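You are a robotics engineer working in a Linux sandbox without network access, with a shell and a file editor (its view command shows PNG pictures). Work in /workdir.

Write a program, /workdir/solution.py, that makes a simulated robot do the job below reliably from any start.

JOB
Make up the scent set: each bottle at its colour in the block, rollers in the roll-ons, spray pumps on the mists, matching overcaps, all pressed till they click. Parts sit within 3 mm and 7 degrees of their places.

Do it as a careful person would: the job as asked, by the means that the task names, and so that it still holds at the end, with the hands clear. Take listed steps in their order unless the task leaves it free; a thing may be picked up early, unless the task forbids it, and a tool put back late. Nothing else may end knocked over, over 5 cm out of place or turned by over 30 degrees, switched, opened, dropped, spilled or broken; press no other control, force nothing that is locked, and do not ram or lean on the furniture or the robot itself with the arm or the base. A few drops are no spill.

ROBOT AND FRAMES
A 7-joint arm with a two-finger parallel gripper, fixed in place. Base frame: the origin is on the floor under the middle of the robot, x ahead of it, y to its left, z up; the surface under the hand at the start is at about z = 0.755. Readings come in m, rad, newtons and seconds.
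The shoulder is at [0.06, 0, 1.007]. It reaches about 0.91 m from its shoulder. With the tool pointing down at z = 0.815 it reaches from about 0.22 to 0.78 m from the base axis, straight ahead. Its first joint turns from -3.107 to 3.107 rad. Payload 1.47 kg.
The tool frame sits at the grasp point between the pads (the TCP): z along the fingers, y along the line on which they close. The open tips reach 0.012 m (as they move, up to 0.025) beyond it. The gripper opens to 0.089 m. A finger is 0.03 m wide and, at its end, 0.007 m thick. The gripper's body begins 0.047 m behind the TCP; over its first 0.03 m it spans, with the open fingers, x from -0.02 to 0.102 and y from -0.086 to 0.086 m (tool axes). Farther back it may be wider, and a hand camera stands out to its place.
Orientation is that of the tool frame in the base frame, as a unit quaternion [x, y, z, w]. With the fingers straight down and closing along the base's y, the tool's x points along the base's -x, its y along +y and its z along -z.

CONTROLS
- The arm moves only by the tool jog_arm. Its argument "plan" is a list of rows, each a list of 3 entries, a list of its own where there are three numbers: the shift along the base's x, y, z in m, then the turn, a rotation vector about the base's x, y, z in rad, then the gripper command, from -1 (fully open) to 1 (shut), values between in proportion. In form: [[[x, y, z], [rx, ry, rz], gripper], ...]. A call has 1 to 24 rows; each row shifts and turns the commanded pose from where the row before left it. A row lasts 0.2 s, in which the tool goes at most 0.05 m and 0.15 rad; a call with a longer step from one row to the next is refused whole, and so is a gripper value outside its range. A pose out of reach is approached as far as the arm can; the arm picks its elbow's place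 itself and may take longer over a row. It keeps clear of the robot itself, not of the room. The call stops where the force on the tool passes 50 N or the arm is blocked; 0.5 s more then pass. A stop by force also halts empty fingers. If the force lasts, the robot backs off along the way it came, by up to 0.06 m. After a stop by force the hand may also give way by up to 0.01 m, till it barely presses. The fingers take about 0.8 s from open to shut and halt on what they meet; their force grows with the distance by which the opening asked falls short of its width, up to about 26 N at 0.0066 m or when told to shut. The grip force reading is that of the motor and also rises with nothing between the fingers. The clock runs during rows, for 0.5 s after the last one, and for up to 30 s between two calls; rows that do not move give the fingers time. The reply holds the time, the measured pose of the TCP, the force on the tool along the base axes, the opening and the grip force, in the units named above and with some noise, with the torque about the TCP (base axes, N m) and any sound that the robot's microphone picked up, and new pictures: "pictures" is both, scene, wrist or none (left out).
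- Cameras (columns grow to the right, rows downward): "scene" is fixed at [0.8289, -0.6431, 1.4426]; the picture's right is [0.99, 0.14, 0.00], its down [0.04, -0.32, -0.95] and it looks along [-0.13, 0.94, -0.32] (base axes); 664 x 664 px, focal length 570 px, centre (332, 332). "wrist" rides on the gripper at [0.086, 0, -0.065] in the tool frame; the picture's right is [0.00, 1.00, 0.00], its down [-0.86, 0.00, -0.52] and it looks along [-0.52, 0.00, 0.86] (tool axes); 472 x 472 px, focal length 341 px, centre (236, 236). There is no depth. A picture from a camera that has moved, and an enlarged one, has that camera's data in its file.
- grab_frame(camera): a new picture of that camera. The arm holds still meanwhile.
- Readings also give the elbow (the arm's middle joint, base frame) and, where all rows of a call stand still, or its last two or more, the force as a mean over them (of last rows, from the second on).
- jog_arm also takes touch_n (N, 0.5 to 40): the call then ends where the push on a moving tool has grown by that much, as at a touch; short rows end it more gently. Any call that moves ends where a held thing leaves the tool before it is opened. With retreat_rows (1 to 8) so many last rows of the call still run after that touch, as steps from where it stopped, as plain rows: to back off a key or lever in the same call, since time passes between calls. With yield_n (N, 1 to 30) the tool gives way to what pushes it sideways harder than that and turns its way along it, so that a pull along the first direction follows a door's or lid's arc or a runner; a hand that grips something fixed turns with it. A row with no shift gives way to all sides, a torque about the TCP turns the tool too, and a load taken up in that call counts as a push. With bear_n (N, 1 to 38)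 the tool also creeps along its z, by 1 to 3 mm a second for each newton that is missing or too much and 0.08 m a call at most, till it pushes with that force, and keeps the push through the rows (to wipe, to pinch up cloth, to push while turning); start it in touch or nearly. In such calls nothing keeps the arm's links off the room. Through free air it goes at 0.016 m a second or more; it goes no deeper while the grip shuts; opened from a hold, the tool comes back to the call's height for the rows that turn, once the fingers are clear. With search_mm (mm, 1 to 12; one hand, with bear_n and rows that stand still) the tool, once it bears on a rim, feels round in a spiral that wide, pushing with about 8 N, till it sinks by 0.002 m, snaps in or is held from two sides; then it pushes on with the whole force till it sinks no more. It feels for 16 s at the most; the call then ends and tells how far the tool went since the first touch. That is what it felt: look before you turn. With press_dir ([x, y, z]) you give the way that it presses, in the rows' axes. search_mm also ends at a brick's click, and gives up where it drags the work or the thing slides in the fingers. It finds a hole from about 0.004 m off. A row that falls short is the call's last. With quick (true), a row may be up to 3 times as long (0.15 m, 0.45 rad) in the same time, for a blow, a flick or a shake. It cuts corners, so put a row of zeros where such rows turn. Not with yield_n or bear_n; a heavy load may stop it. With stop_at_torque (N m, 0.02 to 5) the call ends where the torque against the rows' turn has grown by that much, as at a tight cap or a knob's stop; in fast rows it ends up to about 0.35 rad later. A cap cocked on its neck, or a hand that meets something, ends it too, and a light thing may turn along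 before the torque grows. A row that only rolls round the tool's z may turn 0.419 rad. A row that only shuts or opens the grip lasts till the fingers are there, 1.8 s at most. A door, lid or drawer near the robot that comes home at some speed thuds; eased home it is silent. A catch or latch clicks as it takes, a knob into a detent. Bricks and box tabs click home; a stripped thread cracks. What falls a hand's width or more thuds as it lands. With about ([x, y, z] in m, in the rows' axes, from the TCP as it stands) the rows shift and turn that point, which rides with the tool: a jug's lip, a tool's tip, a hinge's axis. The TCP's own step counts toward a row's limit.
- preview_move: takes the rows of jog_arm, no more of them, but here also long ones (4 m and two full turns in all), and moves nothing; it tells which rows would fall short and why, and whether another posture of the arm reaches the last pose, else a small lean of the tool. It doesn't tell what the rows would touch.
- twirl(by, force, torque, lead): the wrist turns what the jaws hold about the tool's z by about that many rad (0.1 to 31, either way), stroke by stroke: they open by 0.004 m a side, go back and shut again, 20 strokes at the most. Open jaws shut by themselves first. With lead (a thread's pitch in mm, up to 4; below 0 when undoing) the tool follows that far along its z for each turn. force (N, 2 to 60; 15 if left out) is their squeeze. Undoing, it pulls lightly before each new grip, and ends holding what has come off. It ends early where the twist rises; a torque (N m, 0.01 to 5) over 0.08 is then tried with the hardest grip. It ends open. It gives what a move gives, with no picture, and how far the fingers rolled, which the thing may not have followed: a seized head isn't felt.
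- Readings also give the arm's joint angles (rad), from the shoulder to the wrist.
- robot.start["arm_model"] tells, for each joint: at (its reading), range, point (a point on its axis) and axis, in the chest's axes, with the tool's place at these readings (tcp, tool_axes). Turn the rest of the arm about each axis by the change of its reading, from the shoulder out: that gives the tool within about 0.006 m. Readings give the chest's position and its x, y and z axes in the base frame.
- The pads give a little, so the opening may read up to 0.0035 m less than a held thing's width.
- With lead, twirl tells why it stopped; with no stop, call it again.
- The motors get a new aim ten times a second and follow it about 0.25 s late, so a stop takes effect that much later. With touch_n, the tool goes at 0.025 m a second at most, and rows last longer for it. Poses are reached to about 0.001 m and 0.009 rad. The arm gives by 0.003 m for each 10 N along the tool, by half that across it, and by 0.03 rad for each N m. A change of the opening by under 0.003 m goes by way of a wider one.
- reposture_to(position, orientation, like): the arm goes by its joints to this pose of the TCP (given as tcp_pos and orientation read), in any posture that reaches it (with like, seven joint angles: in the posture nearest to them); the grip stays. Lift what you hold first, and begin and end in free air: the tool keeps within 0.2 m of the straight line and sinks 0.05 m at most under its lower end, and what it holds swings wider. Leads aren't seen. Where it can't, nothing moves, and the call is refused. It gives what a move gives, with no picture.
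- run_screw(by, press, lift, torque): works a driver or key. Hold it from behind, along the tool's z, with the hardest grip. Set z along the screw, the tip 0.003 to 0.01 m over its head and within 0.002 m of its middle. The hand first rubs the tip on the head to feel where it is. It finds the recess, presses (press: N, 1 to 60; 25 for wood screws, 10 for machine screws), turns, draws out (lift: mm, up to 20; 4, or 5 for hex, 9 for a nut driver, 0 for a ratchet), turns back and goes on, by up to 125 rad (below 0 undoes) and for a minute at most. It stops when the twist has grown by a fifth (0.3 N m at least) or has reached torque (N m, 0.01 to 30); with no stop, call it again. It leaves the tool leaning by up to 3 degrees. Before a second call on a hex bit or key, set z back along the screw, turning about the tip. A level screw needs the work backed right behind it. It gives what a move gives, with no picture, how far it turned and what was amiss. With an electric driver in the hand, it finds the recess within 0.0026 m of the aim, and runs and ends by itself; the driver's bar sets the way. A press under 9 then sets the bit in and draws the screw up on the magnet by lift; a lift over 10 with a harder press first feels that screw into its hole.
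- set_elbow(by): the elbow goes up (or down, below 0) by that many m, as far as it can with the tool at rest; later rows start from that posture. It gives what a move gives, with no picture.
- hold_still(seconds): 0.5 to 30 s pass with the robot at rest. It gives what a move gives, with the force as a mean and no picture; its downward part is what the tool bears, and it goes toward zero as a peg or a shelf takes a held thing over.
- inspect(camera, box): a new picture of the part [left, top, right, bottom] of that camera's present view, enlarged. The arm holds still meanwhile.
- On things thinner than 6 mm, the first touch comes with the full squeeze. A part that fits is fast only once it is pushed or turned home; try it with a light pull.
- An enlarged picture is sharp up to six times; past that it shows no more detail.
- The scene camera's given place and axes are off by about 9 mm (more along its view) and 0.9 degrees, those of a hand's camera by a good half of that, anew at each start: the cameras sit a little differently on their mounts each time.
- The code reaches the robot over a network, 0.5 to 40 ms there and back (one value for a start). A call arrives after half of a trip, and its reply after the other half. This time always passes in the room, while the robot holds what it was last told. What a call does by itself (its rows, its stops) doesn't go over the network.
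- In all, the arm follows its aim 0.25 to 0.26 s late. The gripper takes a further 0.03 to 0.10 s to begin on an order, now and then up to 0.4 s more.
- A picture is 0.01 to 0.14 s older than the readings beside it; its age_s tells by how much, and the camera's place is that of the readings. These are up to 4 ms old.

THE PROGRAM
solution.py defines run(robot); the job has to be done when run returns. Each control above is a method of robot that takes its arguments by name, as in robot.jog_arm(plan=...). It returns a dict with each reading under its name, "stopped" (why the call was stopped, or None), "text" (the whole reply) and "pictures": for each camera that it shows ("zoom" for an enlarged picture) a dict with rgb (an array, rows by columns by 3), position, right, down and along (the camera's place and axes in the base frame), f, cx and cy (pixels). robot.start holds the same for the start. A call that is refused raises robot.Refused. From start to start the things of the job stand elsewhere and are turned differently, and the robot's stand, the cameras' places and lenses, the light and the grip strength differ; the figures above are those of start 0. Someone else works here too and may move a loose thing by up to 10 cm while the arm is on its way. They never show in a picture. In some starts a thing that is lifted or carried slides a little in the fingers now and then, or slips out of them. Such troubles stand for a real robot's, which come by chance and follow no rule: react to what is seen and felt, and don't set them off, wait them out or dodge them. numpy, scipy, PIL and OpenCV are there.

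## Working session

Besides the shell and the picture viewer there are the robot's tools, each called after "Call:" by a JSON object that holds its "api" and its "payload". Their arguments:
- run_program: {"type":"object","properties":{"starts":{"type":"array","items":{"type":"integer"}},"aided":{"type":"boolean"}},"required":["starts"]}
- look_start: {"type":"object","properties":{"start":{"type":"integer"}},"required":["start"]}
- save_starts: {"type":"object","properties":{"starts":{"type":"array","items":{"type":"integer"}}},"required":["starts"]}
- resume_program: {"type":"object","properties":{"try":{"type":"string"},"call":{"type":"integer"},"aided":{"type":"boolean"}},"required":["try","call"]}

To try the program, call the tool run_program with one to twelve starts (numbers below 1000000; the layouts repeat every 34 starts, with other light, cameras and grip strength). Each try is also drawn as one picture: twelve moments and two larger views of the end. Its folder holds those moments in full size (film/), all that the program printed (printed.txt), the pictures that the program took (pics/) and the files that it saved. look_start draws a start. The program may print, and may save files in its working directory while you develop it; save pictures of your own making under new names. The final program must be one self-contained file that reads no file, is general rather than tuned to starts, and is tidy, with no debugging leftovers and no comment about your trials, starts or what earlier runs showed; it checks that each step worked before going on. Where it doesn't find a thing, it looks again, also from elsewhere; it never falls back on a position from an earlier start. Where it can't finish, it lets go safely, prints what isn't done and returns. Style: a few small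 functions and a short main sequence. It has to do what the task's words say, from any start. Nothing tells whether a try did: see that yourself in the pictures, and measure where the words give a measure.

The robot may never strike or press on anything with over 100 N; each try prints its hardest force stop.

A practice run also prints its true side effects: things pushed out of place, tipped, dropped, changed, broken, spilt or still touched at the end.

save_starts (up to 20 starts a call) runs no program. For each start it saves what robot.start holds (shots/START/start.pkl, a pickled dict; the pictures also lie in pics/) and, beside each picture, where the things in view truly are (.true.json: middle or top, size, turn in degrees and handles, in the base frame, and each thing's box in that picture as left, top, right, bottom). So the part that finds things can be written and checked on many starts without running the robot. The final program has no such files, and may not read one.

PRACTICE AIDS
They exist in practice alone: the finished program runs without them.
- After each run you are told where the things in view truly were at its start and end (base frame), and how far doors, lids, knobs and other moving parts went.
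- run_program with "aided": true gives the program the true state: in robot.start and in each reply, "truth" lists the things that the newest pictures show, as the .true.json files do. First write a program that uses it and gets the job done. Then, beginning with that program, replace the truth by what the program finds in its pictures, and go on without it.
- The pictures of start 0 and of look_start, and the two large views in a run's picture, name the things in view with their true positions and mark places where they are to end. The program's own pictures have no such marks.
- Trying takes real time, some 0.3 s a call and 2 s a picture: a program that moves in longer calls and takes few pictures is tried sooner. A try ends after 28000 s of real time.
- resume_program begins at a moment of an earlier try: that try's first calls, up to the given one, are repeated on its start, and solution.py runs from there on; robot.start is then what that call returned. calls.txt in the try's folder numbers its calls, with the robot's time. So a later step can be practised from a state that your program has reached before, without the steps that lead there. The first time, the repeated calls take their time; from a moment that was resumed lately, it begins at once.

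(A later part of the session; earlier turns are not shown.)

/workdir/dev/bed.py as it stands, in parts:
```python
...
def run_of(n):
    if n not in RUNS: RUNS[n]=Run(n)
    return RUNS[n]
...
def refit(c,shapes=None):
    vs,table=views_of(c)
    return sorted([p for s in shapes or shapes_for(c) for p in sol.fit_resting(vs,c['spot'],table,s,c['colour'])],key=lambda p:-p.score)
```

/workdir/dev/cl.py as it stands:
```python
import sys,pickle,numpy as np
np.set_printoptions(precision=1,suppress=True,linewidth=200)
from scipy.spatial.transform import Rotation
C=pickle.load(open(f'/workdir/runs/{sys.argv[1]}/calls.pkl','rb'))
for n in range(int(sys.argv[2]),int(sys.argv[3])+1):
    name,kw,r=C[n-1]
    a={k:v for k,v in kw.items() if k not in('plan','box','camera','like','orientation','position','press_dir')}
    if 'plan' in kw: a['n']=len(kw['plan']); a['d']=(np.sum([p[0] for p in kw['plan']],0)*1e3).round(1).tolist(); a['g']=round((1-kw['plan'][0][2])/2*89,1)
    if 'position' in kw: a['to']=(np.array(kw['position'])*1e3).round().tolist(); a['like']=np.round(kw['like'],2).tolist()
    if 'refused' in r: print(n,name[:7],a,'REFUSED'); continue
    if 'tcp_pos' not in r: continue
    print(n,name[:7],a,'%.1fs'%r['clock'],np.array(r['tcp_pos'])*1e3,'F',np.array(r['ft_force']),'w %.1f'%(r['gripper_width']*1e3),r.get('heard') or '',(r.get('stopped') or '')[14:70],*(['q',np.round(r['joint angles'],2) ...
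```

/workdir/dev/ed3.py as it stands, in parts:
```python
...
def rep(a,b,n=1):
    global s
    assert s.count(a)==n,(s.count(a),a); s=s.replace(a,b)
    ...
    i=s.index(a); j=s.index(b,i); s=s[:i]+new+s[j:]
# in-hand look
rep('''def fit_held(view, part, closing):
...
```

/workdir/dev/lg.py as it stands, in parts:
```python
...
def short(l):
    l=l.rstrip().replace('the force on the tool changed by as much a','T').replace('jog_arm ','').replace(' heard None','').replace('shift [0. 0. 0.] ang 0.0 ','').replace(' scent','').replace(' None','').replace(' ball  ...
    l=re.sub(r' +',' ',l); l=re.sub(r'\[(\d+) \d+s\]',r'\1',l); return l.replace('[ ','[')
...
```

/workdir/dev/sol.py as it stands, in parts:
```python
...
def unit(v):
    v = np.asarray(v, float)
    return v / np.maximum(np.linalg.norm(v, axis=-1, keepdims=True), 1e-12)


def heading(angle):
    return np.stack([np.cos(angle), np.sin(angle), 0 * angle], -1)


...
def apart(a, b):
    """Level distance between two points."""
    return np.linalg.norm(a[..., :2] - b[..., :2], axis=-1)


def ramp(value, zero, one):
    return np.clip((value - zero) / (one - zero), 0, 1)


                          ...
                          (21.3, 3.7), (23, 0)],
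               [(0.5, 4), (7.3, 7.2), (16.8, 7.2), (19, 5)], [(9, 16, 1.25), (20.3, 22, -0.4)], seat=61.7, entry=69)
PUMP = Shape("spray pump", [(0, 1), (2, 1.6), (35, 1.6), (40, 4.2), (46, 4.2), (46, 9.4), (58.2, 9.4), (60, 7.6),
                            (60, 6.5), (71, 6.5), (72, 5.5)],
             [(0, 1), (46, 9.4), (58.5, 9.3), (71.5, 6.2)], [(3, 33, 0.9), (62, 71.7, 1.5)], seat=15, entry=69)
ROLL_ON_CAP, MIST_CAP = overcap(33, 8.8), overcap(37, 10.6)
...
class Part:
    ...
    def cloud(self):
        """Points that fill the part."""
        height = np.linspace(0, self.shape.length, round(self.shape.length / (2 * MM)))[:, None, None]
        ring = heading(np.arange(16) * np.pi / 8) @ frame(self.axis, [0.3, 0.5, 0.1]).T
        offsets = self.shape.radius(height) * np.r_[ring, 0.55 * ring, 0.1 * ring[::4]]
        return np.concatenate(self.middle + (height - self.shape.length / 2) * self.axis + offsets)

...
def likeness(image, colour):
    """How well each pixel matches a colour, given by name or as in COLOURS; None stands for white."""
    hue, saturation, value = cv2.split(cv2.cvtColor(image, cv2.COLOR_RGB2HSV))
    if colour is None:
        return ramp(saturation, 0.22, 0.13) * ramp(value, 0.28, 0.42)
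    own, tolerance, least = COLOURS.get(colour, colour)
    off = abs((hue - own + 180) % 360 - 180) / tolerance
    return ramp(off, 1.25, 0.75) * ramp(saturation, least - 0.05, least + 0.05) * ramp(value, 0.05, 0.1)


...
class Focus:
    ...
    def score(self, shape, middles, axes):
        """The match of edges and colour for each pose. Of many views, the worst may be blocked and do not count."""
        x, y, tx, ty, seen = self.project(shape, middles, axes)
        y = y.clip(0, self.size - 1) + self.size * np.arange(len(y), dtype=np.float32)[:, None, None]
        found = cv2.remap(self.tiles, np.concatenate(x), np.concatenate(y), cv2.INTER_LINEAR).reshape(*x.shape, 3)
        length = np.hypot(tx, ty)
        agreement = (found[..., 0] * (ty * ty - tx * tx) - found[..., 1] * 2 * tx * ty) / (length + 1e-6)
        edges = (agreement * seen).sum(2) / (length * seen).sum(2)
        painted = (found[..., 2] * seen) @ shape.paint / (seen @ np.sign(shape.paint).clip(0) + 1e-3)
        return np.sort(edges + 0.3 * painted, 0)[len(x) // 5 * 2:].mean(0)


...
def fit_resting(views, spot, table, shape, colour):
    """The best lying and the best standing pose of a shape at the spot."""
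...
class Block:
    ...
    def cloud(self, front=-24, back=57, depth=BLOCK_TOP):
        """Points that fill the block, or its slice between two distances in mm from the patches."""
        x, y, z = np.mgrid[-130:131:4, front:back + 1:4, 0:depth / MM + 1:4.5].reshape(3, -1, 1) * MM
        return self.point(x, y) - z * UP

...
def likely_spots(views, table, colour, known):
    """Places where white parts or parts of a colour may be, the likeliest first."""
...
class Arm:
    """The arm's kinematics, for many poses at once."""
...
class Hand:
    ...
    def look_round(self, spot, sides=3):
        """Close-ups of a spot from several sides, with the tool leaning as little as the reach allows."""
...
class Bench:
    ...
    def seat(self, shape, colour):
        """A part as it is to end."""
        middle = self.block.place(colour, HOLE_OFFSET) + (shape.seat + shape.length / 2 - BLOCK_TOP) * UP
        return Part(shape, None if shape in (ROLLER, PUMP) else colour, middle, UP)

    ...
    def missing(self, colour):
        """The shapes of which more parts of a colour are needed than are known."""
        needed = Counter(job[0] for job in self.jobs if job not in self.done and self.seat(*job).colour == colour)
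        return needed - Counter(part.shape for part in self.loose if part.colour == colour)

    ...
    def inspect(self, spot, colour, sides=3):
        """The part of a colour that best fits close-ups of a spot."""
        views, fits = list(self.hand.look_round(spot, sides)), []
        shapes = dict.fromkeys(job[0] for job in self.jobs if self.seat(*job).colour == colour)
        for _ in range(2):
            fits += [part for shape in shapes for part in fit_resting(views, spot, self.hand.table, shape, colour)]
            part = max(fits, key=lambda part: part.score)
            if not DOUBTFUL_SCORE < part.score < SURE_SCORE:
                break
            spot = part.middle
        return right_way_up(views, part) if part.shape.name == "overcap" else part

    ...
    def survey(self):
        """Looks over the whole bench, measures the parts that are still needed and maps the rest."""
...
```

View /tmp/m.png

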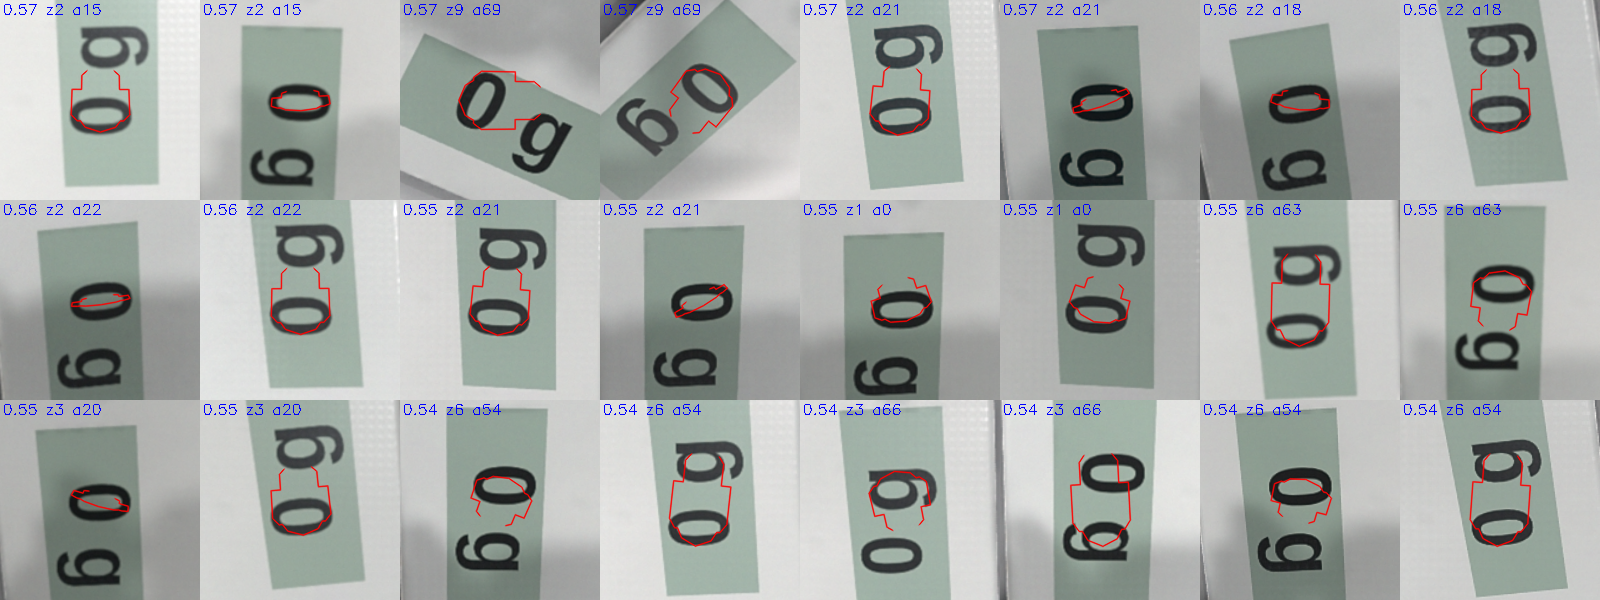

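```bash
cd /workdir/dev; cp sol.py sol_v4.py; cat > ed6.py <<'E'
exec(open('ed3.py').read().split('# in-hand look')[0])
rep('''        return ramp(saturation, 0.22, 0.13) * ramp(value, 0.28, 0.42)
''','''        greenish = (image @ np.float32([-0.5, 1, -0.5])) / (value + 0.01)
        return ramp(saturation, 0.22, 0.13) * ramp(value, 0.28, 0.42) * ramp(greenish, 0.07, 0.04)
''')
rep("[(9, 16, 1.25), (20.3, 22, -0.4)]","[(9, 16, 1.65), (20.3, 22, -0.5)]")
rep("[(3, 33, 0.9), (62, 71.7, 1.5)]","[(3, 33, 1.2), (62, 71.7, 2)]")
rep("edges + 0.3 * painted, 0)","edges + 0.3 * np.minimum(painted, 1), 0)")
rep('''        """The part of a colour that best fits close-ups of a spot."""
        views, fits = list(self.hand.look_round(spot, sides)), []
        shapes = dict.fromkeys(job[0] for job in self.jobs if self.seat(*job).colour == colour)
        for _ in range(2):
            fits += [part for shape in shapes for part in fit_resting(views, spot, self.hand.table, shape, colour)]
''','''        """The missing part of a colour that best fits close-ups of a spot."""
        views, fits = list(self.hand.look_round(spot, sides)), []
        for _ in range(2):
            for shape in self.missing(colour):
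                fits += fit_resting(views, spot, self.hand.table, shape, colour)
''')
open('sol.py','w').write(s)
E
python ed6.py; cat > t56.py <<'E'
from t54 import *
def job(c):
    if c['true']:
        P=[refit(c,[s])[0] for s in (sol.ROLLER,sol.PUMP)[::1 if c['shape']=='roller' else -1]]; return P[0].score,np.linalg.norm(P[0].middle-c['tm']),P[1].score
    return [refit(c,[s])[0].score for s in (sol.ROLLER,sol.PUMP)]
if __name__=='__main__':
    with Pool(2) as P: RT=np.array(P.map(job,T)); RF=np.array(P.map(job,F))
    np.set_printoptions(precision=2); ro=np.array([c['shape']=='roller' for c in T])
    print('roller true',np.sort(RT[ro,0])[:7],'dish',RT[-2:,0],RT[-2:,1]*1e3,'false',np.sort(RF[:,0])[::-1][:8],'bad',(RT[:,1]>.0025).sum(),'as pump',RT[ro,2].max())
    print('      pump true',np.sort(RT[~ro,0])[:5],'false',np.sort(RF[:,1])[::-1][:8],'as roller',RT[~ro,2])
    from t31 import load
    for d in sorted(glob.glob('/workdir/runs/01[34]*')):
        r=run_of(os.path.basename(d)); B,table=r.survey(r.surveys[0])[:2]; vs=r.views(1,105,'grab_frame')[:35]
        sh=Arm(r.start).shoulder; S=[s for s in likely_spots(vs,table,None,B.cloud(-22,8,0)) if .29<apart(s,sh)<.88 and unit((s-sh)*[1,1,0])@heading(np.pi/4)>.5]
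        tr={}
        for c in r.calls[:110]:
            for o in c[2].get('truth') or []:
                if 'roller' in o['name'] or 'pump' in o['name']: tr[tuple(np.round(o['centre'][:2],2))]=np.array(o['centre'])
        print(d[-2:],sorted(next((i for i,s in enumerate(S) if apart(s,p)<.028),99) for p in tr.values()),end=' ')
E
time OMP_NUM_THREADS=1 python t56.py
```

```text
roller true [0.56 0.57 0.63 0.65 0.66 0.67 0.67] dish [0.56 0.57] [0.87 1.  ] false [0.53 0.52 0.52 0.51 0.51 0.51 0.51 0.51] bad 0 as pump 0.5086643099784851
      pump true [0.7  0.71 0.72 0.72 0.74] false [0.56 0.54 0.53 0.53 0.53 0.52 0.52 0.52] as roller [0.34 0.26 0.3  0.3  0.43 0.25 0.32 0.53 0.47 0.45]
70 [1, 2, 3, 4, 6] 75 [0, 2, 3, 4, 6] 77 [0, 1, 2, 3, 8] 78 [0, 1, 2, 3, 4] 79 [0, 1, 2, 4, 5] 81 [0, 1, 2, 4, 5] 83 [0, 2, 4, 8, 14] 85 [0, 1, 2, 3, 7] 86 [0, 1, 2, 4, 5] 87 [0, 1, 4, 5, 7] 88 [0, 1, 2, 3, 4] 89 [0, 1, 2, 3, 4] 00 [0, 1, 2, 3, 6] 01 [0, 1, 3, 4, 6] 68 [0, 1, 2, 4, 5] 69 [0, 1, 2, 4, 6] 90 [0, 1, 2, 3, 9] 91 [1, 2, 3, 5, 7] 92 [0, 1, 3, 4, 5] 93 [0, 1, 2, 3, 7] 96 [0, 1, 3, 4, 5] 97 [0, 1, 2, 3, 6] 98 [0, 1, 2, 3, 7] 99 [0, 1, 3, 4, 99] 
real	2m49.371s
user	3m27.576s
sys	0m9.240s
```

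```bash
cd /workdir/dev; grep -E "(fit|rej) .*(roller|spray)" ../runs/014_start99/log.txt | head -8 | sed -E 's/ +/ /g; s/None //; s/ ball plug//' | cut -c1-135; python lg.py 014_start69 500 545 | cut -c1-170; python cl.py 014_start69 520 537 -q | cut -c1-200
```

```text
[210 250s] fit [397. 390. 766.7] -> roller [397.6 389.7 766.5] ax 0 sc 0.72 3 ~roller d[-0.4 -0.3 -0.5] tilt 0
[219 264s] fit [616. 153. 766.7] -> spray [611.2 158.7 763.9] ax 90 sc 0.83 3 ~spray pump d[-0.8 -0.3 -0.1] tilt 90
[228 276s] rej [520. 597. 796.7] -> spray [532.6 593. 787.7] ax 0 sc 0.45 3 ~none
[237 288s] fit [646. 90. 775.7] -> roller [647.9 90.9 766.7] ax 0 sc 0.71 3 ~roller d[-0.1 -0.1 -0.3] tilt 0
[246 300s] fit [829. 108. 775.7] -> roller [831.2 109.2 767.1] ax 0 sc 0.67 3 ~roller d[0.2 0.2 0.1] tilt 0
[255 314s] fit [670. 75. 766.7] -> spray [696.3 64.1 763.7] ax 90 sc 0.84 3 ~spray pump d[-0.7 -0.9 -0.3] tilt 90
500 picked w 12.8
502 held spray [462.5 170.8 876.1] ax 90 sc 0.75 ~spray pump d[0.5 0.8 0.1] tilt 89
505 {t3} | 5: T | F [0.2 -0.1 0.2] z 787.7
518 fit [136.4 506.7 763.4] -> spray [138. 507.2 764.8] ax 90 sc 0.89 3 ~spray pump d[-0. 0.2 0.8] tilt 90
518 LAID DOWN
521 block [265.7 503.4 782.5] -55.31
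521 GRASP spray [138. 507.2 764.8] ax 90 sc 0.89 cost 1.92 direct w 19 tilt 60 roll -0 a -30 [-1. -0. 34.5] t 0.5
522 REFUSED 
522 SETBACK a move was refused: it found no way there; nothing moved
526 inplace1 0.83 spray [138. 507.2 764.8] ax 90 sc 0.89 ~spray pump d[-0. 0.2 0.8] tilt 90
531 picked w 18.9
535 GLIDE MISS [-56.3 -5.9 1.8] 2.7746219576037854 [1.1 1.1 0.5 0.6 2.7 -1.6 -2.7] [1. 0.9 0. 0.8 0.1 1.9 0.3]
537 REFUSED 
537 SETBACK a move was refused: it found no way there; nothing moved
537 SETBACK the arm did not get to its goal
538 held spray [273.3 479.1 901.9] ax 26 sc 0.89 ~spray pump d[1.3 1.1 -0.1] tilt 25
543 {t3} | 5: T | F [-0.4 -0.2 3.4] z 783.2
520 hold_st {'seconds': 0.5} 701.2s [185.7 445.8 954.3] F [ 0.  -0.8 -0.2] w 88.8   q [1.32, -0.19, 0.08, 2.39, -0.46, 0.69, 1.11]
522 repostu {'to': [130.0, 479.0, 935.0], 'like': [-0.16, -0.6, 1.5, 2.8, -0.38, -0.76, 0.84]} REFUSED
523 jog_arm {'n': 24, 'd': [-46.4, 27.4, -57.0], 'g': 89.0} 707.8s [140.4 470.6 895.8] F [ 0.2  0.6 -0.7] w 88.8   q [2.25, 0.1, -0.91, 2.81, -0.18, -0.65, 0.39]
524 jog_arm {'n': 5, 'd': [-9.7, 5.7, -11.9], 'g': 89.0} 709.3s [129.7 477.7 885.3] F [0.1 0.  0. ] w 88.8   q [2.32, 0.36, -0.8, 2.8, 0.12, -0.92, 0.29]
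525 jog_arm {'n': 1, 'd': [-0.1, 1.2, 0.2], 'g': 89.0} 710.0s [130.9 478.6 885.3] F [-0.3  0.1  0.7] w 88.8   q [2.33, 0.36, -0.8, 2.8, 0.13, -0.91, 0.29]
527 jog_arm {'n': 1, 'd': [0.0, 0.0, 0.0], 'g': np.float64(25.8)} 711.4s [130.9 478.6 885.3] F [-0.3  0.3  0.2] w 25.7   q [2.33, 0.36, -0.8, 2.8, 0.13, -0.91, 0.29]
528 jog_arm {'touch_n': 3, 'n': 5, 'd': [-1.3, 0.3, -102.5], 'g': np.float64(25.8)} 716.0s [131.3 479.4 782.6] F [-0.6  0.1 -0.4] w 25.7   q [2.15, 0.85, -0.6, 2.65, 0.15, -1.18, 0.55]
529 jog_arm {'touch_n': 3, 'n': 1, 'd': [-1.7, -0.5, 0.2], 'g': np.float64(25.8)} 716.7s [128.5 479.3 783. ] F [0.2 0.3 0. ] w 25.7   q [2.14, 0.85, -0.59, 2.66, 0.14, -1.19, 0.55]
530 jog_arm {'n': 1, 'd': [0.0, 0.0, 0.0], 'g': 0.0} 717.8s [128.6 479.3 783.1] F [ 0.4  0.7 -0.2] w 18.9   q [2.14, 0.85, -0.59, 2.66, 0.14, -1.19, 0.55]
531 jog_arm {'n': 4, 'd': [0.1, -0.0, 25.0], 'g': 0.0} 719.2s [128.  478.5 806.9] F [-0.3 -0.2  0.4] w 18.9   q [2.17, 0.74, -0.63, 2.7, 0.12, -1.14, 0.5]
532 jog_arm {'n': 4, 'd': [0.0, 0.0, 80.8], 'g': 0.0} 720.6s [126.1 479.5 885.9] F [ 0.2 -0.3  0.6] w 18.9   q [2.34, 0.36, -0.8, 2.79, 0.14, -0.91, 0.28]
533 jog_arm {'n': 24, 'd': [100.1, 5.8, 31.1], 'g': 0.0} 727.4s [228.5 483.8 918.9] F [ 0.3 -0.2  0. ] w 18.9   q [0.83, 0.56, 0.75, 1.57, 2.47, -1.0, -2.38]
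534 jog_arm {'n': 24, 'd': [100.1, 5.8, 7.1], 'g': 0.0} 730.4s [273.7 485.5 927.3] F [0.1 0.1 0.6] w 18.9   q [1.07, 1.09, 0.47, 0.56, 2.69, -1.64, -2.74]
535 jog_arm {'n': 1, 'd': [4.2, 0.2, -0.6], 'g': 0.0} 731.1s [274.1 485.4 927.1] F [ 0.2  0.  -0.1] w 18.9   q [1.07, 1.09, 0.47, 0.56, 2.69, -1.64, -2.74]
536 jog_arm {'n': 2, 'd': [0.0, 0.0, 50.0], 'g': 0.0} 732.1s [273.6 483.6 936.2] F [ 0.8 -0.5  0.1] w 18.9   q [1.1, 1.09, 0.38, 0.5, 2.77, -1.67, -2.78]
537 repostu {'to': [321.0, 474.0, 975.0], 'like': [0.99, 0.8, 0.04, 0.85, 0.1, 2.0, 0.26]} REFUSED
```

```bash
cd /workdir; ls; cat solution.py; wc -l dev/sol.py; ls dev runs | head -150
```

```text
dev
mont.py
pics
runs
shots
solution.py
start0
tab.py
tab2.py
import sys; sys.path.insert(0,'/workdir/dev')
from wrap import run
1349 dev/sol.py
dev:
__pycache__
bed.py
calib.pkl
cand.py
cl.py
data.py
data2.py
ed1.py
ed2.py
ed3.py
ed4.py
ed5.py
ed6.py
exp.py
fit.py
fits.pkl
kin.py
lg.py
relief.py
rl.py
sol.py
sol_v0.py
sol_v1.py
sol_v2.py
sol_v3.py
sol_v4.py
sweep.py
t1.py
t10.py
t11.py
t12.py
t13.py
t14.py
t15.py
t16.py
t17.py
t18.py
t19.py
t2.py
t20.py
t21.py
t22.py
t23.py
t24.py
t25.py
t26.py
t27.py
t28.py
t29.py
t3.py
t30.py
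t31.py
t32.py
t33.py
t34.py
t35.py
t36.py
t37.py
t38.py
t39.py
t4.py
t40.py
t41.py
t42.py
t43.py
t44.py
t45.py
t46.py
t47.py
t48.py
t49.py
t5.py
t50.py
t51.py
t52.py
t53.py
t54.py
t55.py
t56.py
t6.py
t6b.py
t7.py
t8.py
t9.py
vis.py
wrap.py

runs:
002_start1
004_start0
005_start0
006_start0
006_start5
006_start6
006_start7
007_start0
008_start0
009_start0
010_start0
010_start1
010_start12
010_start16
010_start26
010_start27
010_start3
010_start4
010_start5
010_start6
010_start7
010_start8
011_start1
011_start27
012_start34
012_start35
012_start37
012_start38
012_start39
012_start40
012_start42
012_start46
012_start48
012_start50
012_start60
012_start61
013_start70
013_start75
013_start77
013_start78
013_start79
013_start81
013_start83
013_start85
013_start86
013_start87
013_start88
013_start89
014_start100
014_start101
014_start68
014_start69
014_start90
014_start91
014_start92
014_start93
014_start96
014_start97
014_start98
014_start99
```

```bash
cd /workdir; sed -n 1,470p dev/sol.py
```

```text
"""Makes up the scent set: bottles into the block, then rollers, spray pumps and overcaps.

The wrist camera surveys the bench and is calibrated on the block's colour patches. Parts are
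measured by fitting their turned outlines to close-ups from three sides; everything else on the
bench goes into a height map. Each grasp is chosen so that the hand is clear both at the part and
at its seat. A part that cannot be gripped that way is first laid down on a free spot.
"""
from collections import Counter
from contextlib import suppress
from dataclasses import dataclass, replace
from functools import cache
from itertools import product

import cv2
import numpy as np
from scipy.optimize import least_squares
from scipy.spatial.transform import Rotation

cv2.setNumThreads(1)
RNG = np.random.default_rng(0)
MM = 1e-3
X, Y, UP = np.eye(3)

# Hue in degrees, tolerance and least saturation of each colour after white balance.
COLOURS = {"pink": (340, 18, 0.33), "blue": (213, 18, 0.5), "yellow": (45, 8, 0.6),
           "purple": (263, 18, 0.33), "green": (135, 18, 0.3)}
WOOD, SHADED = (32, 14, 0.3), (0, 1, 2)

# The block: its top and the floor of its holes over the table, and offsets from the patches.
BLOCK_TOP, HOLE_FLOOR, PITCH, HOLE_OFFSET = 27.5 * MM, 9 * MM, 50 * MM, 28.35 * MM
BLOCK_OUTLINE = np.array([[-130, -24], [130, -24], [130, 57], [-130, 57]]) * MM
BOARD_TOP, RACK_TOP, GLASS_TOP = 9 * MM, 22 * MM, 65 * MM
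LEVELS = np.array([0, BOARD_TOP, BLOCK_TOP])

# Maps of the bench: corner in the base frame, side and cell size.
MAP_CORNER, MAP_SIZE, CELL = np.array([-0.26, -0.3]), 1.26, 1.5 * MM

# The hand: pads in tool x and z, play beside a part, and heights over the table.
PAD_MIDDLE, PAD_TIPS = 5.5 * MM, np.array([[-15, 0, 25], [15, 0, 25]]) * MM
OPEN, PLAY = 0.089, 3.5 * MM
TRAVEL, HOVER = 0.155, 0.105
STILL, SPINS = np.zeros((2, 3)), np.radians(np.arange(0, 360, 15))

# Rings of the survey: distance from the shoulder, first and last bearing in degrees, pictures, pitch.
RINGS = (0.36, 0, 95, 6, 0.0), (0.5, 98, -6, 9, 0.0), (0.64, -8, 100, 10, 0.0), (0.78, 100, -8, 10, -0.09)

# Scores at which a fit counts as seated, as worth a second look, as a part and as beyond doubt.
SEATED_SCORE, DOUBTFUL_SCORE, LEAST_SCORE, SURE_SCORE = 0.4, 0.47, 0.6, 0.68

# Tries for each part, and seconds for the job.
TRIES, TIME_LIMIT = 7, 3600


class Setback(Exception):
    """A step did not work out and has to be tried afresh."""


class Refusal(Setback):
    """The robot would not make a move."""


class Loss(Setback):
    """Something is no longer where it was, so that the bench has to be surveyed again."""


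# ---------------------------------------------------------------- geometry

def unit(v):
    v = np.asarray(v, float)
    return v / np.maximum(np.linalg.norm(v, axis=-1, keepdims=True), 1e-12)


def heading(angle):
    return np.stack([np.cos(angle), np.sin(angle), 0 * angle], -1)


def frame(z, x):
    """Axes as columns, with the given z and an x as near to the given one as can be."""
    z = unit(z)
    y = unit(np.cross(z, x))
    return np.stack([np.cross(y, z), y, z], -1)


def turn(rotvec):
    return Rotation.from_rotvec(rotvec).as_matrix()


def apart(a, b):
    """Level distance between two points."""
    return np.linalg.norm(a[..., :2] - b[..., :2], axis=-1)


def ramp(value, zero, one):
    return np.clip((value - zero) / (one - zero), 0, 1)


def blur(image, sigma):
    return cv2.GaussianBlur(image, (0, 0), sigma)


def disc(radius):
    return cv2.getStructuringElement(cv2.MORPH_ELLIPSE, (2 * radius + 1,) * 2)


# ---------------------------------------------------------------- the parts

class Shape:
    """A turned part, given in mm by height over its foot and radius.

    rims are circles that show as edges, bands are (from, to, weight) stretches in the part's own
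    colour, seat is the foot's final height over the table and entry where it meets its host.
    """

    def __init__(self, name, outline, rims, bands, seat, entry):
        self.name, self.seat, self.entry = name, seat * MM, entry * MM
        self.heights, self.radii = np.array(outline, float).T * MM
        self.length = self.heights[-1]
        marks = np.array([*side_marks(outline), *rim_marks(rims), *self.band_marks(bands)], np.float32)
        self.points, self.tangents = marks[:, :3] * MM, marks[:, 3:6] * MM
        self.on_side, self.paint = marks[:, 6], marks[:, 7]
        self.visible = self.visibility()
        self.points[:, 0] -= self.length / 2

    def radius(self, height):
        return np.interp(height, self.heights, self.radii, left=0, right=0)

    def band_marks(self, bands):
        for low, high, weight in bands:
            for h, angle in product(np.linspace(low, high, 3), (-0.95, 0, 0.95)):
                r = self.radius(h * MM) / MM
                yield h, r * np.cos(angle), r * np.sin(angle), 0, 0, 0, 0, weight

    def visibility(self):
        """Which marks the part itself leaves in sight, for elevations in steps of 5 degrees."""
        elevation, way = np.radians(np.arange(-90, 91, 5))[:, None, None], np.arange(1, 60) * MM
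        height = self.points[:, :1] + way * np.sin(elevation)
        radius = np.hypot(self.points[:, 1:2] + way * np.cos(elevation), self.points[:, 2:])
        return ~(radius < self.radius(height) - 0.25 * MM).any(2)

    def depth(self, axis):
        """How far the lowest point is under the middle."""
        rise = axis[..., 2:]
        return np.max(self.radii * np.sqrt(abs(1 - rise ** 2)) - (self.heights - self.length / 2) * rise, -1)


def side_marks(outline):
    for (h0, r0), (h1, r1) in zip(outline, outline[1:]):
        count = int(np.ceil((h1 - h0) / 3.5)) if h1 - h0 > 2 else 0
        for step, side in product(range(count), (-1, 1)):
            dh, dr = (h1 - h0) / count, (r1 - r0) / count
            yield h0 + (step + 0.5) * dh, 0, side * (r0 + (step + 0.5) * dr), dh, 0, side * dr, 1, 0


def rim_marks(rims):
    for h, r in rims:
        step = np.pi / np.ceil(0.7 * r)
        for angle in np.arange(step / 2, 2 * np.pi, step):
            x, y = r * np.cos(angle), r * np.sin(angle)
            yield h, x, y, 0, -y * step, x * step, 0, 0


def overcap(height, bore):
    return Shape("overcap", [(0, 12.4), (height - 1, 12.4), (height, 11.5)],
                 [(0, 12.4), (0, bore), (height - 1.2, 12.4), (height, 11.2)], [(2, height - 3, 1)], seat=57.5, entry=86)


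BOTTLE = Shape("bottle", [(0, 10.5), (1.5, 12), (47.3, 12), (48, 11), (48, 7.2), (60, 7.2)],
               [(0.7, 11.4), (16.5, 12.1), (44.7, 12.1), (60, 7.1), (60, 4.9)],
               [(18, 43, 1), (3, 13, -0.5), (51, 59, -0.5)], seat=9, entry=27.5)
ROLLER = Shape("roller", [(0, 3.5), (1.8, 4.8), (7.3, 4.8), (7.3, 7.2), (16.8, 7.2), (19, 5.7), (19, 4.9),
                          (21.3, 3.7), (23, 0)],
               [(0.5, 4), (7.3, 7.2), (16.8, 7.2), (19, 5)], [(9, 16, 1.65), (20.3, 22, -0.5)], seat=61.7, entry=69)
PUMP = Shape("spray pump", [(0, 1), (2, 1.6), (35, 1.6), (40, 4.2), (46, 4.2), (46, 9.4), (58.2, 9.4), (60, 7.6),
                            (60, 6.5), (71, 6.5), (72, 5.5)],
             [(0, 1), (46, 9.4), (58.5, 9.3), (71.5, 6.2)], [(3, 33, 1.2), (62, 71.7, 2)], seat=15, entry=69)
ROLL_ON_CAP, MIST_CAP = overcap(33, 8.8), overcap(37, 10.6)


@dataclass(eq=False)
class Part:
    """A part's middle and its axis from foot to top, in the base frame or, when held, the tool's."""
    shape: Shape
    colour: str | None
    middle: np.ndarray
    axis: np.ndarray
    score: float = 0.0

    def cloud(self):
        """Points that fill the part."""
        height = np.linspace(0, self.shape.length, round(self.shape.length / (2 * MM)))[:, None, None]
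        ring = heading(np.arange(16) * np.pi / 8) @ frame(self.axis, [0.3, 0.5, 0.1]).T
        offsets = self.shape.radius(height) * np.r_[ring, 0.55 * ring, 0.1 * ring[::4]]
        return np.concatenate(self.middle + (height - self.shape.length / 2) * self.axis + offsets)

    def covers(self, point, margin):
        return apart(self.cloud(), point).min() < margin

    def moved(self, position, axes):
        return replace(self, middle=position + axes @ self.middle, axis=axes @ self.axis)

    def seen_from(self, position, axes):
        return self.moved(-axes.T @ position, axes.T)


def best_first(parts):
    return sorted(parts, key=lambda part: -part.score)


# ---------------------------------------------------------------- pictures

@dataclass
class Lens:
    """The wrist camera's place in the tool frame, and how its true axes differ from the given ones."""
    eye: np.ndarray
    twist: np.ndarray
    white: np.ndarray
    fingers: np.ndarray = None


class View:
    def __init__(self, picture, tcp, tool_axes, lens):
        self.rgb, self.tcp, self.tool_axes, self.lens = picture["rgb"], tcp, tool_axes, lens
        self.f, self.axes = picture["f"], frame(picture["along"], picture["right"])
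        self.matrix = np.array([[self.f, 0, picture["cx"] - 0.5], [0, self.f, picture["cy"] - 0.5], [0, 0, 1]])

    @property
    def eye(self):
        return self.tcp + self.tool_axes @ self.lens.eye

    @property
    def projection(self):
        return self.matrix @ self.axes.T @ self.tool_axes @ self.lens.twist.T @ self.tool_axes.T

    def image(self):
        return (self.rgb / self.lens.white).astype(np.float32)

    def project(self, points):
        rays = (points - self.eye) @ self.projection.T
        return rays[..., :2] / np.maximum(rays[..., 2:], 1e-3)

    def on_level(self, pixels, level):
        rays = np.insert(np.asarray(pixels, float), 2, 1, axis=-1) @ np.linalg.inv(self.projection).T
        return self.eye + rays * (level - self.eye[2]) / rays[..., 2:]

    def resample(self, image, origin, right, down, size, outside=0):
        """The image as it falls on a plane, given by its first pixel and the steps to the next ones."""
        warp = self.projection @ np.stack([right, down, origin - self.eye], 1)
        return cv2.warpPerspective(image, warp, size, flags=cv2.INTER_LINEAR | cv2.WARP_INVERSE_MAP,
                                   borderValue=(outside,) * 4)

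    def background(self, points, margin=4):
        """The pixels that show neither the open fingers nor these points."""
        mask, pixels = np.zeros(self.rgb.shape[:2], np.uint8), self.project(points).round().astype(int)
        mask[tuple(pixels[((pixels >= 0) & (pixels < len(mask))).all(1)].T[::-1])] = 1
        return (cv2.dilate(mask, disc(margin)) == 0) & ~self.lens.fingers


def likeness(image, colour):
    """How well each pixel matches a colour, given by name or as in COLOURS; None stands for white."""
    hue, saturation, value = cv2.split(cv2.cvtColor(image, cv2.COLOR_RGB2HSV))
    if colour is None:
        greenish = (image @ np.float32([-0.5, 1, -0.5])) / (value + 0.01)
        return ramp(saturation, 0.22, 0.13) * ramp(value, 0.28, 0.42) * ramp(greenish, 0.07, 0.04)
    own, tolerance, least = COLOURS.get(colour, colour)
    off = abs((hue - own + 180) % 360 - 180) / tolerance
    return ramp(off, 1.25, 0.75) * ramp(saturation, least - 0.05, least + 0.05) * ramp(value, 0.05, 0.1)


def gradients(image):
    return cv2.Sobel(image, -1, 1, 0, scale=1 / 8), cv2.Sobel(image, -1, 0, 1, scale=1 / 8)


def edge_field(image):
    """Edge directions as doubled angles, with faint and strong edges brought to a like strength."""
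    gx, gy = map(np.nan_to_num, gradients(blur(np.log(image + 0.1), 0.8)))
    doubled = cv2.merge([(gx * gx - gy * gy).sum(2), 2 * (gx * gy).sum(2)])
    strength = np.sqrt(np.hypot(doubled[..., 0], doubled[..., 1])) + 1e-6
    return doubled / (strength * (blur(strength, 3) + 0.5 * strength + 0.015))[..., None]


def sparkle(image, scale):
    """High where the brightness changes in all directions, low on plain surfaces and straight edges."""
    gx, gy = gradients(blur(np.log(image[..., 1] + 0.15), 0.7))
    xx, xy, yy = (blur(term, scale) for term in (gx * gx, gx * gy, gy * gy))
    return scale * np.sqrt(np.maximum((xx + yy) / 2 - np.hypot((xx - yy) / 2, xy), 0))


def white_blobs(image):
    return np.tanh(sparkle(image, 3) / 0.12) * blur(likeness(image, None), 2) ** 2


def paint(image, colour, pixel):
    """How well each pixel matches a part's own colour. Bright steel does not pass for white."""
    steel = 0 if colour else np.tanh((sparkle(image, 0.7 * MM / pixel) / 0.06) ** 2)
    return likeness(image, colour) * (1 - steel)


# ---------------------------------------------------------------- fitting parts to pictures

class Focus:
    """Views re-aimed at one spot, in which many poses of a shape can be scored at once."""

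    def __init__(self, views, spot, half, pixel, colour, softness, gap=np.inf):
        self.spot, self.size, self.gap, tiles, cameras = spot, 2 * int(half / pixel), gap, [], []
        for view in views:
            axes, distance = frame(spot - view.eye, view.tool_axes[:, 1]), np.linalg.norm(spot - view.eye)
            right, down = axes.T[:2] * pixel
            image = blur(view.image(), 0.4 * view.f * pixel / distance)
            image = view.resample(image, spot - (right + down) * self.size / 2, right, down, (self.size,) * 2, np.nan)
            tiles.append(blur(np.dstack([edge_field(image), paint(np.nan_to_num(image), colour, pixel)]), softness))
            cameras.append((view.eye - spot, axes * [distance / pixel, distance / pixel, 1]))
        self.tiles = np.concatenate(tiles)
        self.eyes, self.cameras = (np.array(column, np.float32) for column in zip(*cameras))

    def project(self, shape, middles, axes):
        """Pixels, tangents and visibility of the shape's marks, by view, pose and mark."""
        axes = axes.astype(np.float32)
        to_eye = self.eyes[:, None] - (middles - self.spot).astype(np.float32)
        along = np.sum(to_eye * axes, -1, keepdims=True)
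        across = to_eye - along * axes
        distance = np.linalg.norm(across, axis=-1, keepdims=True) + 1e-6
        basis = np.stack([np.broadcast_to(axes, across.shape), across / distance, np.cross(axes, across) / distance], 2)
        basis = (basis @ self.cameras[:, None]).swapaxes(2, 3)
        bulge = shape.on_side * shape.points[:, 2] ** 3 / 2 / np.maximum(distance, 0.03) ** 2
        rays = basis @ shape.points.T + basis[..., 2:] * bulge[:, :, None] - (to_eye @ self.cameras)[..., None]
        x, y = np.moveaxis(rays[:, :, :2] / rays[:, :, 2:], 2, 0) + self.size / 2
        elevation = (np.arctan2(along - shape.points[:, 0], distance) * 36 / np.pi + 18.5).astype(int)
        tx, ty = np.moveaxis(basis[:, :, :2] @ shape.tangents.T, 2, 0)
        visible = shape.visible & (abs(shape.points[:, 2]) < self.gap)
        return x, y, tx, ty, visible[elevation, np.arange(len(shape.points))]

    def score(self, shape, middles, axes):
        """The match of edges and colour for each pose. Of many views, the worst may be blocked and do not count."""
        x, y, tx, ty, seen = self.project(shape, middles, axes)
        y = y.clip(0, self.size - 1) + self.size * np.arange(len(y), dtype=np.float32)[:, None, None]
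        found = cv2.remap(self.tiles, np.concatenate(x), np.concatenate(y), cv2.INTER_LINEAR).reshape(*x.shape, 3)
        length = np.hypot(tx, ty)
        agreement = (found[..., 0] * (ty * ty - tx * tx) - found[..., 1] * 2 * tx * ty) / (length + 1e-6)
        edges = (agreement * seen).sum(2) / (length * seen).sum(2)
        painted = (found[..., 2] * seen) @ shape.paint / (seen @ np.sign(shape.paint).clip(0) + 1e-3)
        return np.sort(edges + 0.3 * np.minimum(painted, 1), 0)[len(x) // 5 * 2:].mean(0)


def climb(score, middles, axes, spreads, lever, keep, brood=16):
    """Improves each of the best few poses by ever smaller random steps. Returns middles, axes and scores."""
    scores = np.concatenate([score(middles[n:n + 500], axes[n:n + 500]) for n in range(0, len(axes), 500)])
    best = np.argsort(-scores)[:keep]
    middles, axes, scores = middles[best], axes[best], scores[best]
    for spread in spreads:
        steps = RNG.normal(0, spread, (2, brood, *axes.shape)) * RNG.uniform(0.2, 1.3, (brood, len(axes), 1))
        new_middles, new_axes = middles + steps[0], unit(axes + steps[1] / lever)
        new_scores = score(new_middles.reshape(-1, 3), new_axes.reshape(-1, 3)).reshape(brood, -1)
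        best = np.r_[scores[None], new_scores].argmax(0), np.arange(len(axes))
        middles, axes, scores = (np.r_[old[None], new][best] for old, new in
                                 ((middles, new_middles), (axes, new_axes), (scores, new_scores)))
    order = np.argsort(-scores)
    return middles[order], axes[order], scores[order]


def resting_poses(shape, spot, table, lying):
    """Random ways for the shape to lie or lean over the spot, or else to stand on either end."""
    count = int(1e5 * shape.length) + 1000 if lying else 1000
    lean = RNG.normal(0, 0.3, count) * (RNG.random(count) < 0.4)
    tilt = (np.pi / 2 + lean if lying else RNG.choice([0, np.pi], count, p=[0.7, 0.3]))[:, None]
    axes = heading(RNG.uniform(0, 2 * np.pi, count)) * np.sin(tilt) + UP * np.cos(tilt)
    middles = spot + RNG.normal(0, 4 * MM, (count, 3)) + axes * RNG.uniform(-0.45, 0.3, (count, 1)) * shape.length
    middles[:, 2] = table + RNG.choice(LEVELS, count, p=[0.5, 0.42, 0.08]) + shape.depth(axes)
    return middles, axes


def fit_resting(views, spot, table, shape, colour):
    """The best lying and the best standing pose of a shape at the spot."""
    def on(place, half, pixel, softness):
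        focus = Focus(views, place, half, pixel, colour, softness)
        def score(middles, axes):
            gap = middles[:, 2] - shape.depth(axes) - table
            afloat = ramp(abs(gap[:, None] - LEVELS).min(1), 2.5 * MM, 7 * MM)
            on_tip = ramp(axes[:, 2], -0.4, -0.7) * (shape.radii[-1] == 0)
            return focus.score(shape, middles, axes) - 20 * np.maximum(0, -2 * MM - gap) - 0.05 * afloat - 0.1 * on_tip
        return score
    rough, lever = on(spot, 0.025 + 0.7 * shape.length, shape.radii.max() / 18, 1.8), shape.length / 3
    for lying, keep in ((True, 40), (False, 12)):
        poses = climb(rough, *resting_poses(shape, spot, table, lying), np.geomspace(2, 0.8, 5) * MM, lever, keep, 10)
        poses = climb(rough, np.r_[poses[0], poses[0]], np.r_[poses[1], -poses[1]], [0.7 * MM] * 3, lever, keep // 3)
        sharp = on(poses[0][0], 0.02 + shape.length / 2, 0.25 * MM, 1.0)
        poses = climb(sharp, *poses[:2], np.geomspace(0.8, 0.3, 5) * MM, lever, keep // 4)
        either_way = poses[0][[0, 1, 0]], poses[1][[0, 1, 0]] * [[1], [1], [-1]]
        middles, axes, scores = climb(sharp, *either_way, np.geomspace(0.4, 0.07, 9) * MM, lever, 3, 20)
        if axes[0, 2] > 0.98:
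            middles, axes, _ = climb(sharp, middles[:1], UP[None], np.geomspace(0.4, 0.07, 6) * MM, np.inf, 1, 20)
        yield Part(shape, colour, middles[0], axes[0], scores[0])


def right_way_up(views, cap):
    """The cap with its foot at the open end, which looks uneven where the closed end is smooth."""
    doubt = 0.0
    for view, side in product(views, (-1, 1)):
        end = cap.middle + side * cap.axis * cap.shape.length / 2
        facing = side * unit(view.eye - end) @ cap.axis
        if facing > 0.2:
            down, right = frame(cap.axis, view.eye - end).T[:2] * 2 * MM
            face = view.resample(blur(view.image().max(2), 1.5), end - 5.5 * right - 1.5 * down, right, down, (12, 4))
            doubt += side * facing * np.log(abs(np.diff(np.log(face + 0.02), 2)).mean() / 0.06 + 1e-3)
    return replace(cap, axis=-cap.axis) if doubt > 0 else cap


def fit_in_place(views, part):
    """The best score of a part within about a millimetre of where it should be."""
    focus = Focus(views, part.middle, 0.045, 0.3 * MM, part.colour, 1.2)
    def score(middles, axes):
        return focus.score(part.shape, middles, axes) - 0.03 * np.sum((middles - part.middle) ** 2, 1) / MM ** 2
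    return climb(score, part.middle[None], part.axis[None], [0.5 * MM] * 4, np.inf, 1, 40)[2][0]


def fit_held(view, part, closing, least):
    """Where a part is between pads that close along a direction: as given, unless it is seen to have slid that far."""
    in_plane, lever = np.eye(3) - np.outer(closing, closing), part.shape.length / 3
    def on(pixel):
        focus = Focus([view], part.middle, 0.05, pixel, part.colour or SHADED, 1.5, 0.85 * part.shape.radii.max())
        def score(middles, axes):
            off = middles - part.middle
            astray = (off @ closing / MM) ** 2 + (axes @ closing / 0.03) ** 2
            slid = np.linalg.norm(off * [2, 2, 1], axis=1) / (10 * MM) + np.linalg.norm(axes - part.axis, axis=1) / 0.3
            return focus.score(part.shape, middles, axes) - 0.03 * astray - 0.05 * slid
        return score
    spread = RNG.random((2500, 1))
    middles = part.middle + spread * RNG.normal(0, 8 * MM, (2500, 3)) @ in_plane
    axes = unit(part.axis + spread * RNG.normal(0, 0.2, (2500, 3)) @ in_plane)
    middles, axes, _ = climb(on(0.5 * MM), middles, axes, np.geomspace(1.2, 0.4, 5) * MM, lever, 20)
    sharp = on(0.2 * MM)
    middles, axes, scores = climb(sharp, middles, axes, np.geomspace(0.6, 0.07, 12) * MM, lever, 6, 24)
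    unmoved = climb(sharp, part.middle[None], part.axis[None], [0.25 * MM] * 3, lever, 1, 40)[2]
    sight, swung = unit(part.middle - view.eye), (axes[0] - part.axis) * part.shape.length / 2
    way = sum(np.linalg.norm(np.cross(shift, sight)) for shift in (middles[0] - part.middle, swung))
    if scores[0] < unmoved[0] + 15 * least or way < least:
        return part
    return replace(part, middle=middles[0], axis=axes[0])


# ---------------------------------------------------------------- the block

@dataclass
class Block:
    """The block's frame: its origin is the middle patch, x runs along the patches, y to the holes."""
    origin: np.ndarray
    yaw: float
    order: list

    def point(self, x, y):
        return self.origin + x * heading(self.yaw) + y * heading(self.yaw + np.pi / 2)

    def place(self, colour, y=0.0):
        return self.point(PITCH * (self.order.index(colour) - 2), y)

    def outline(self, margin=0.0):
        return np.array([self.point(*corner) for corner in BLOCK_OUTLINE + margin * np.sign(BLOCK_OUTLINE)])

    def cloud(self, front=-24, back=57, depth=BLOCK_TOP):
        """Points that fill the block, or its slice between two distances in mm from the patches."""
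        x, y, z = np.mgrid[-130:131:4, front:back + 1:4, 0:depth / MM + 1:4.5].reshape(3, -1, 1) * MM
        return self.point(x, y) - z * UP

    def label(self, view, pixel=0.5 * MM):
        """The strip from 40 mm before the patches to 40 mm behind them, as seen from straight above."""
        steps = (pixel * heading(self.yaw + angle) for angle in (0, np.pi / 2))
        return view.resample(view.image()[..., 1].copy(), self.point(-0.125, -0.04), *steps, (500, 160), np.nan)

    def unmoved(self, view):
        """Whether a view shows a good part of some patch in its place, with none of its colour beside it."""
        along, across = (MM * heading(self.yaw + angle) for angle in (0, np.pi / 2))
```

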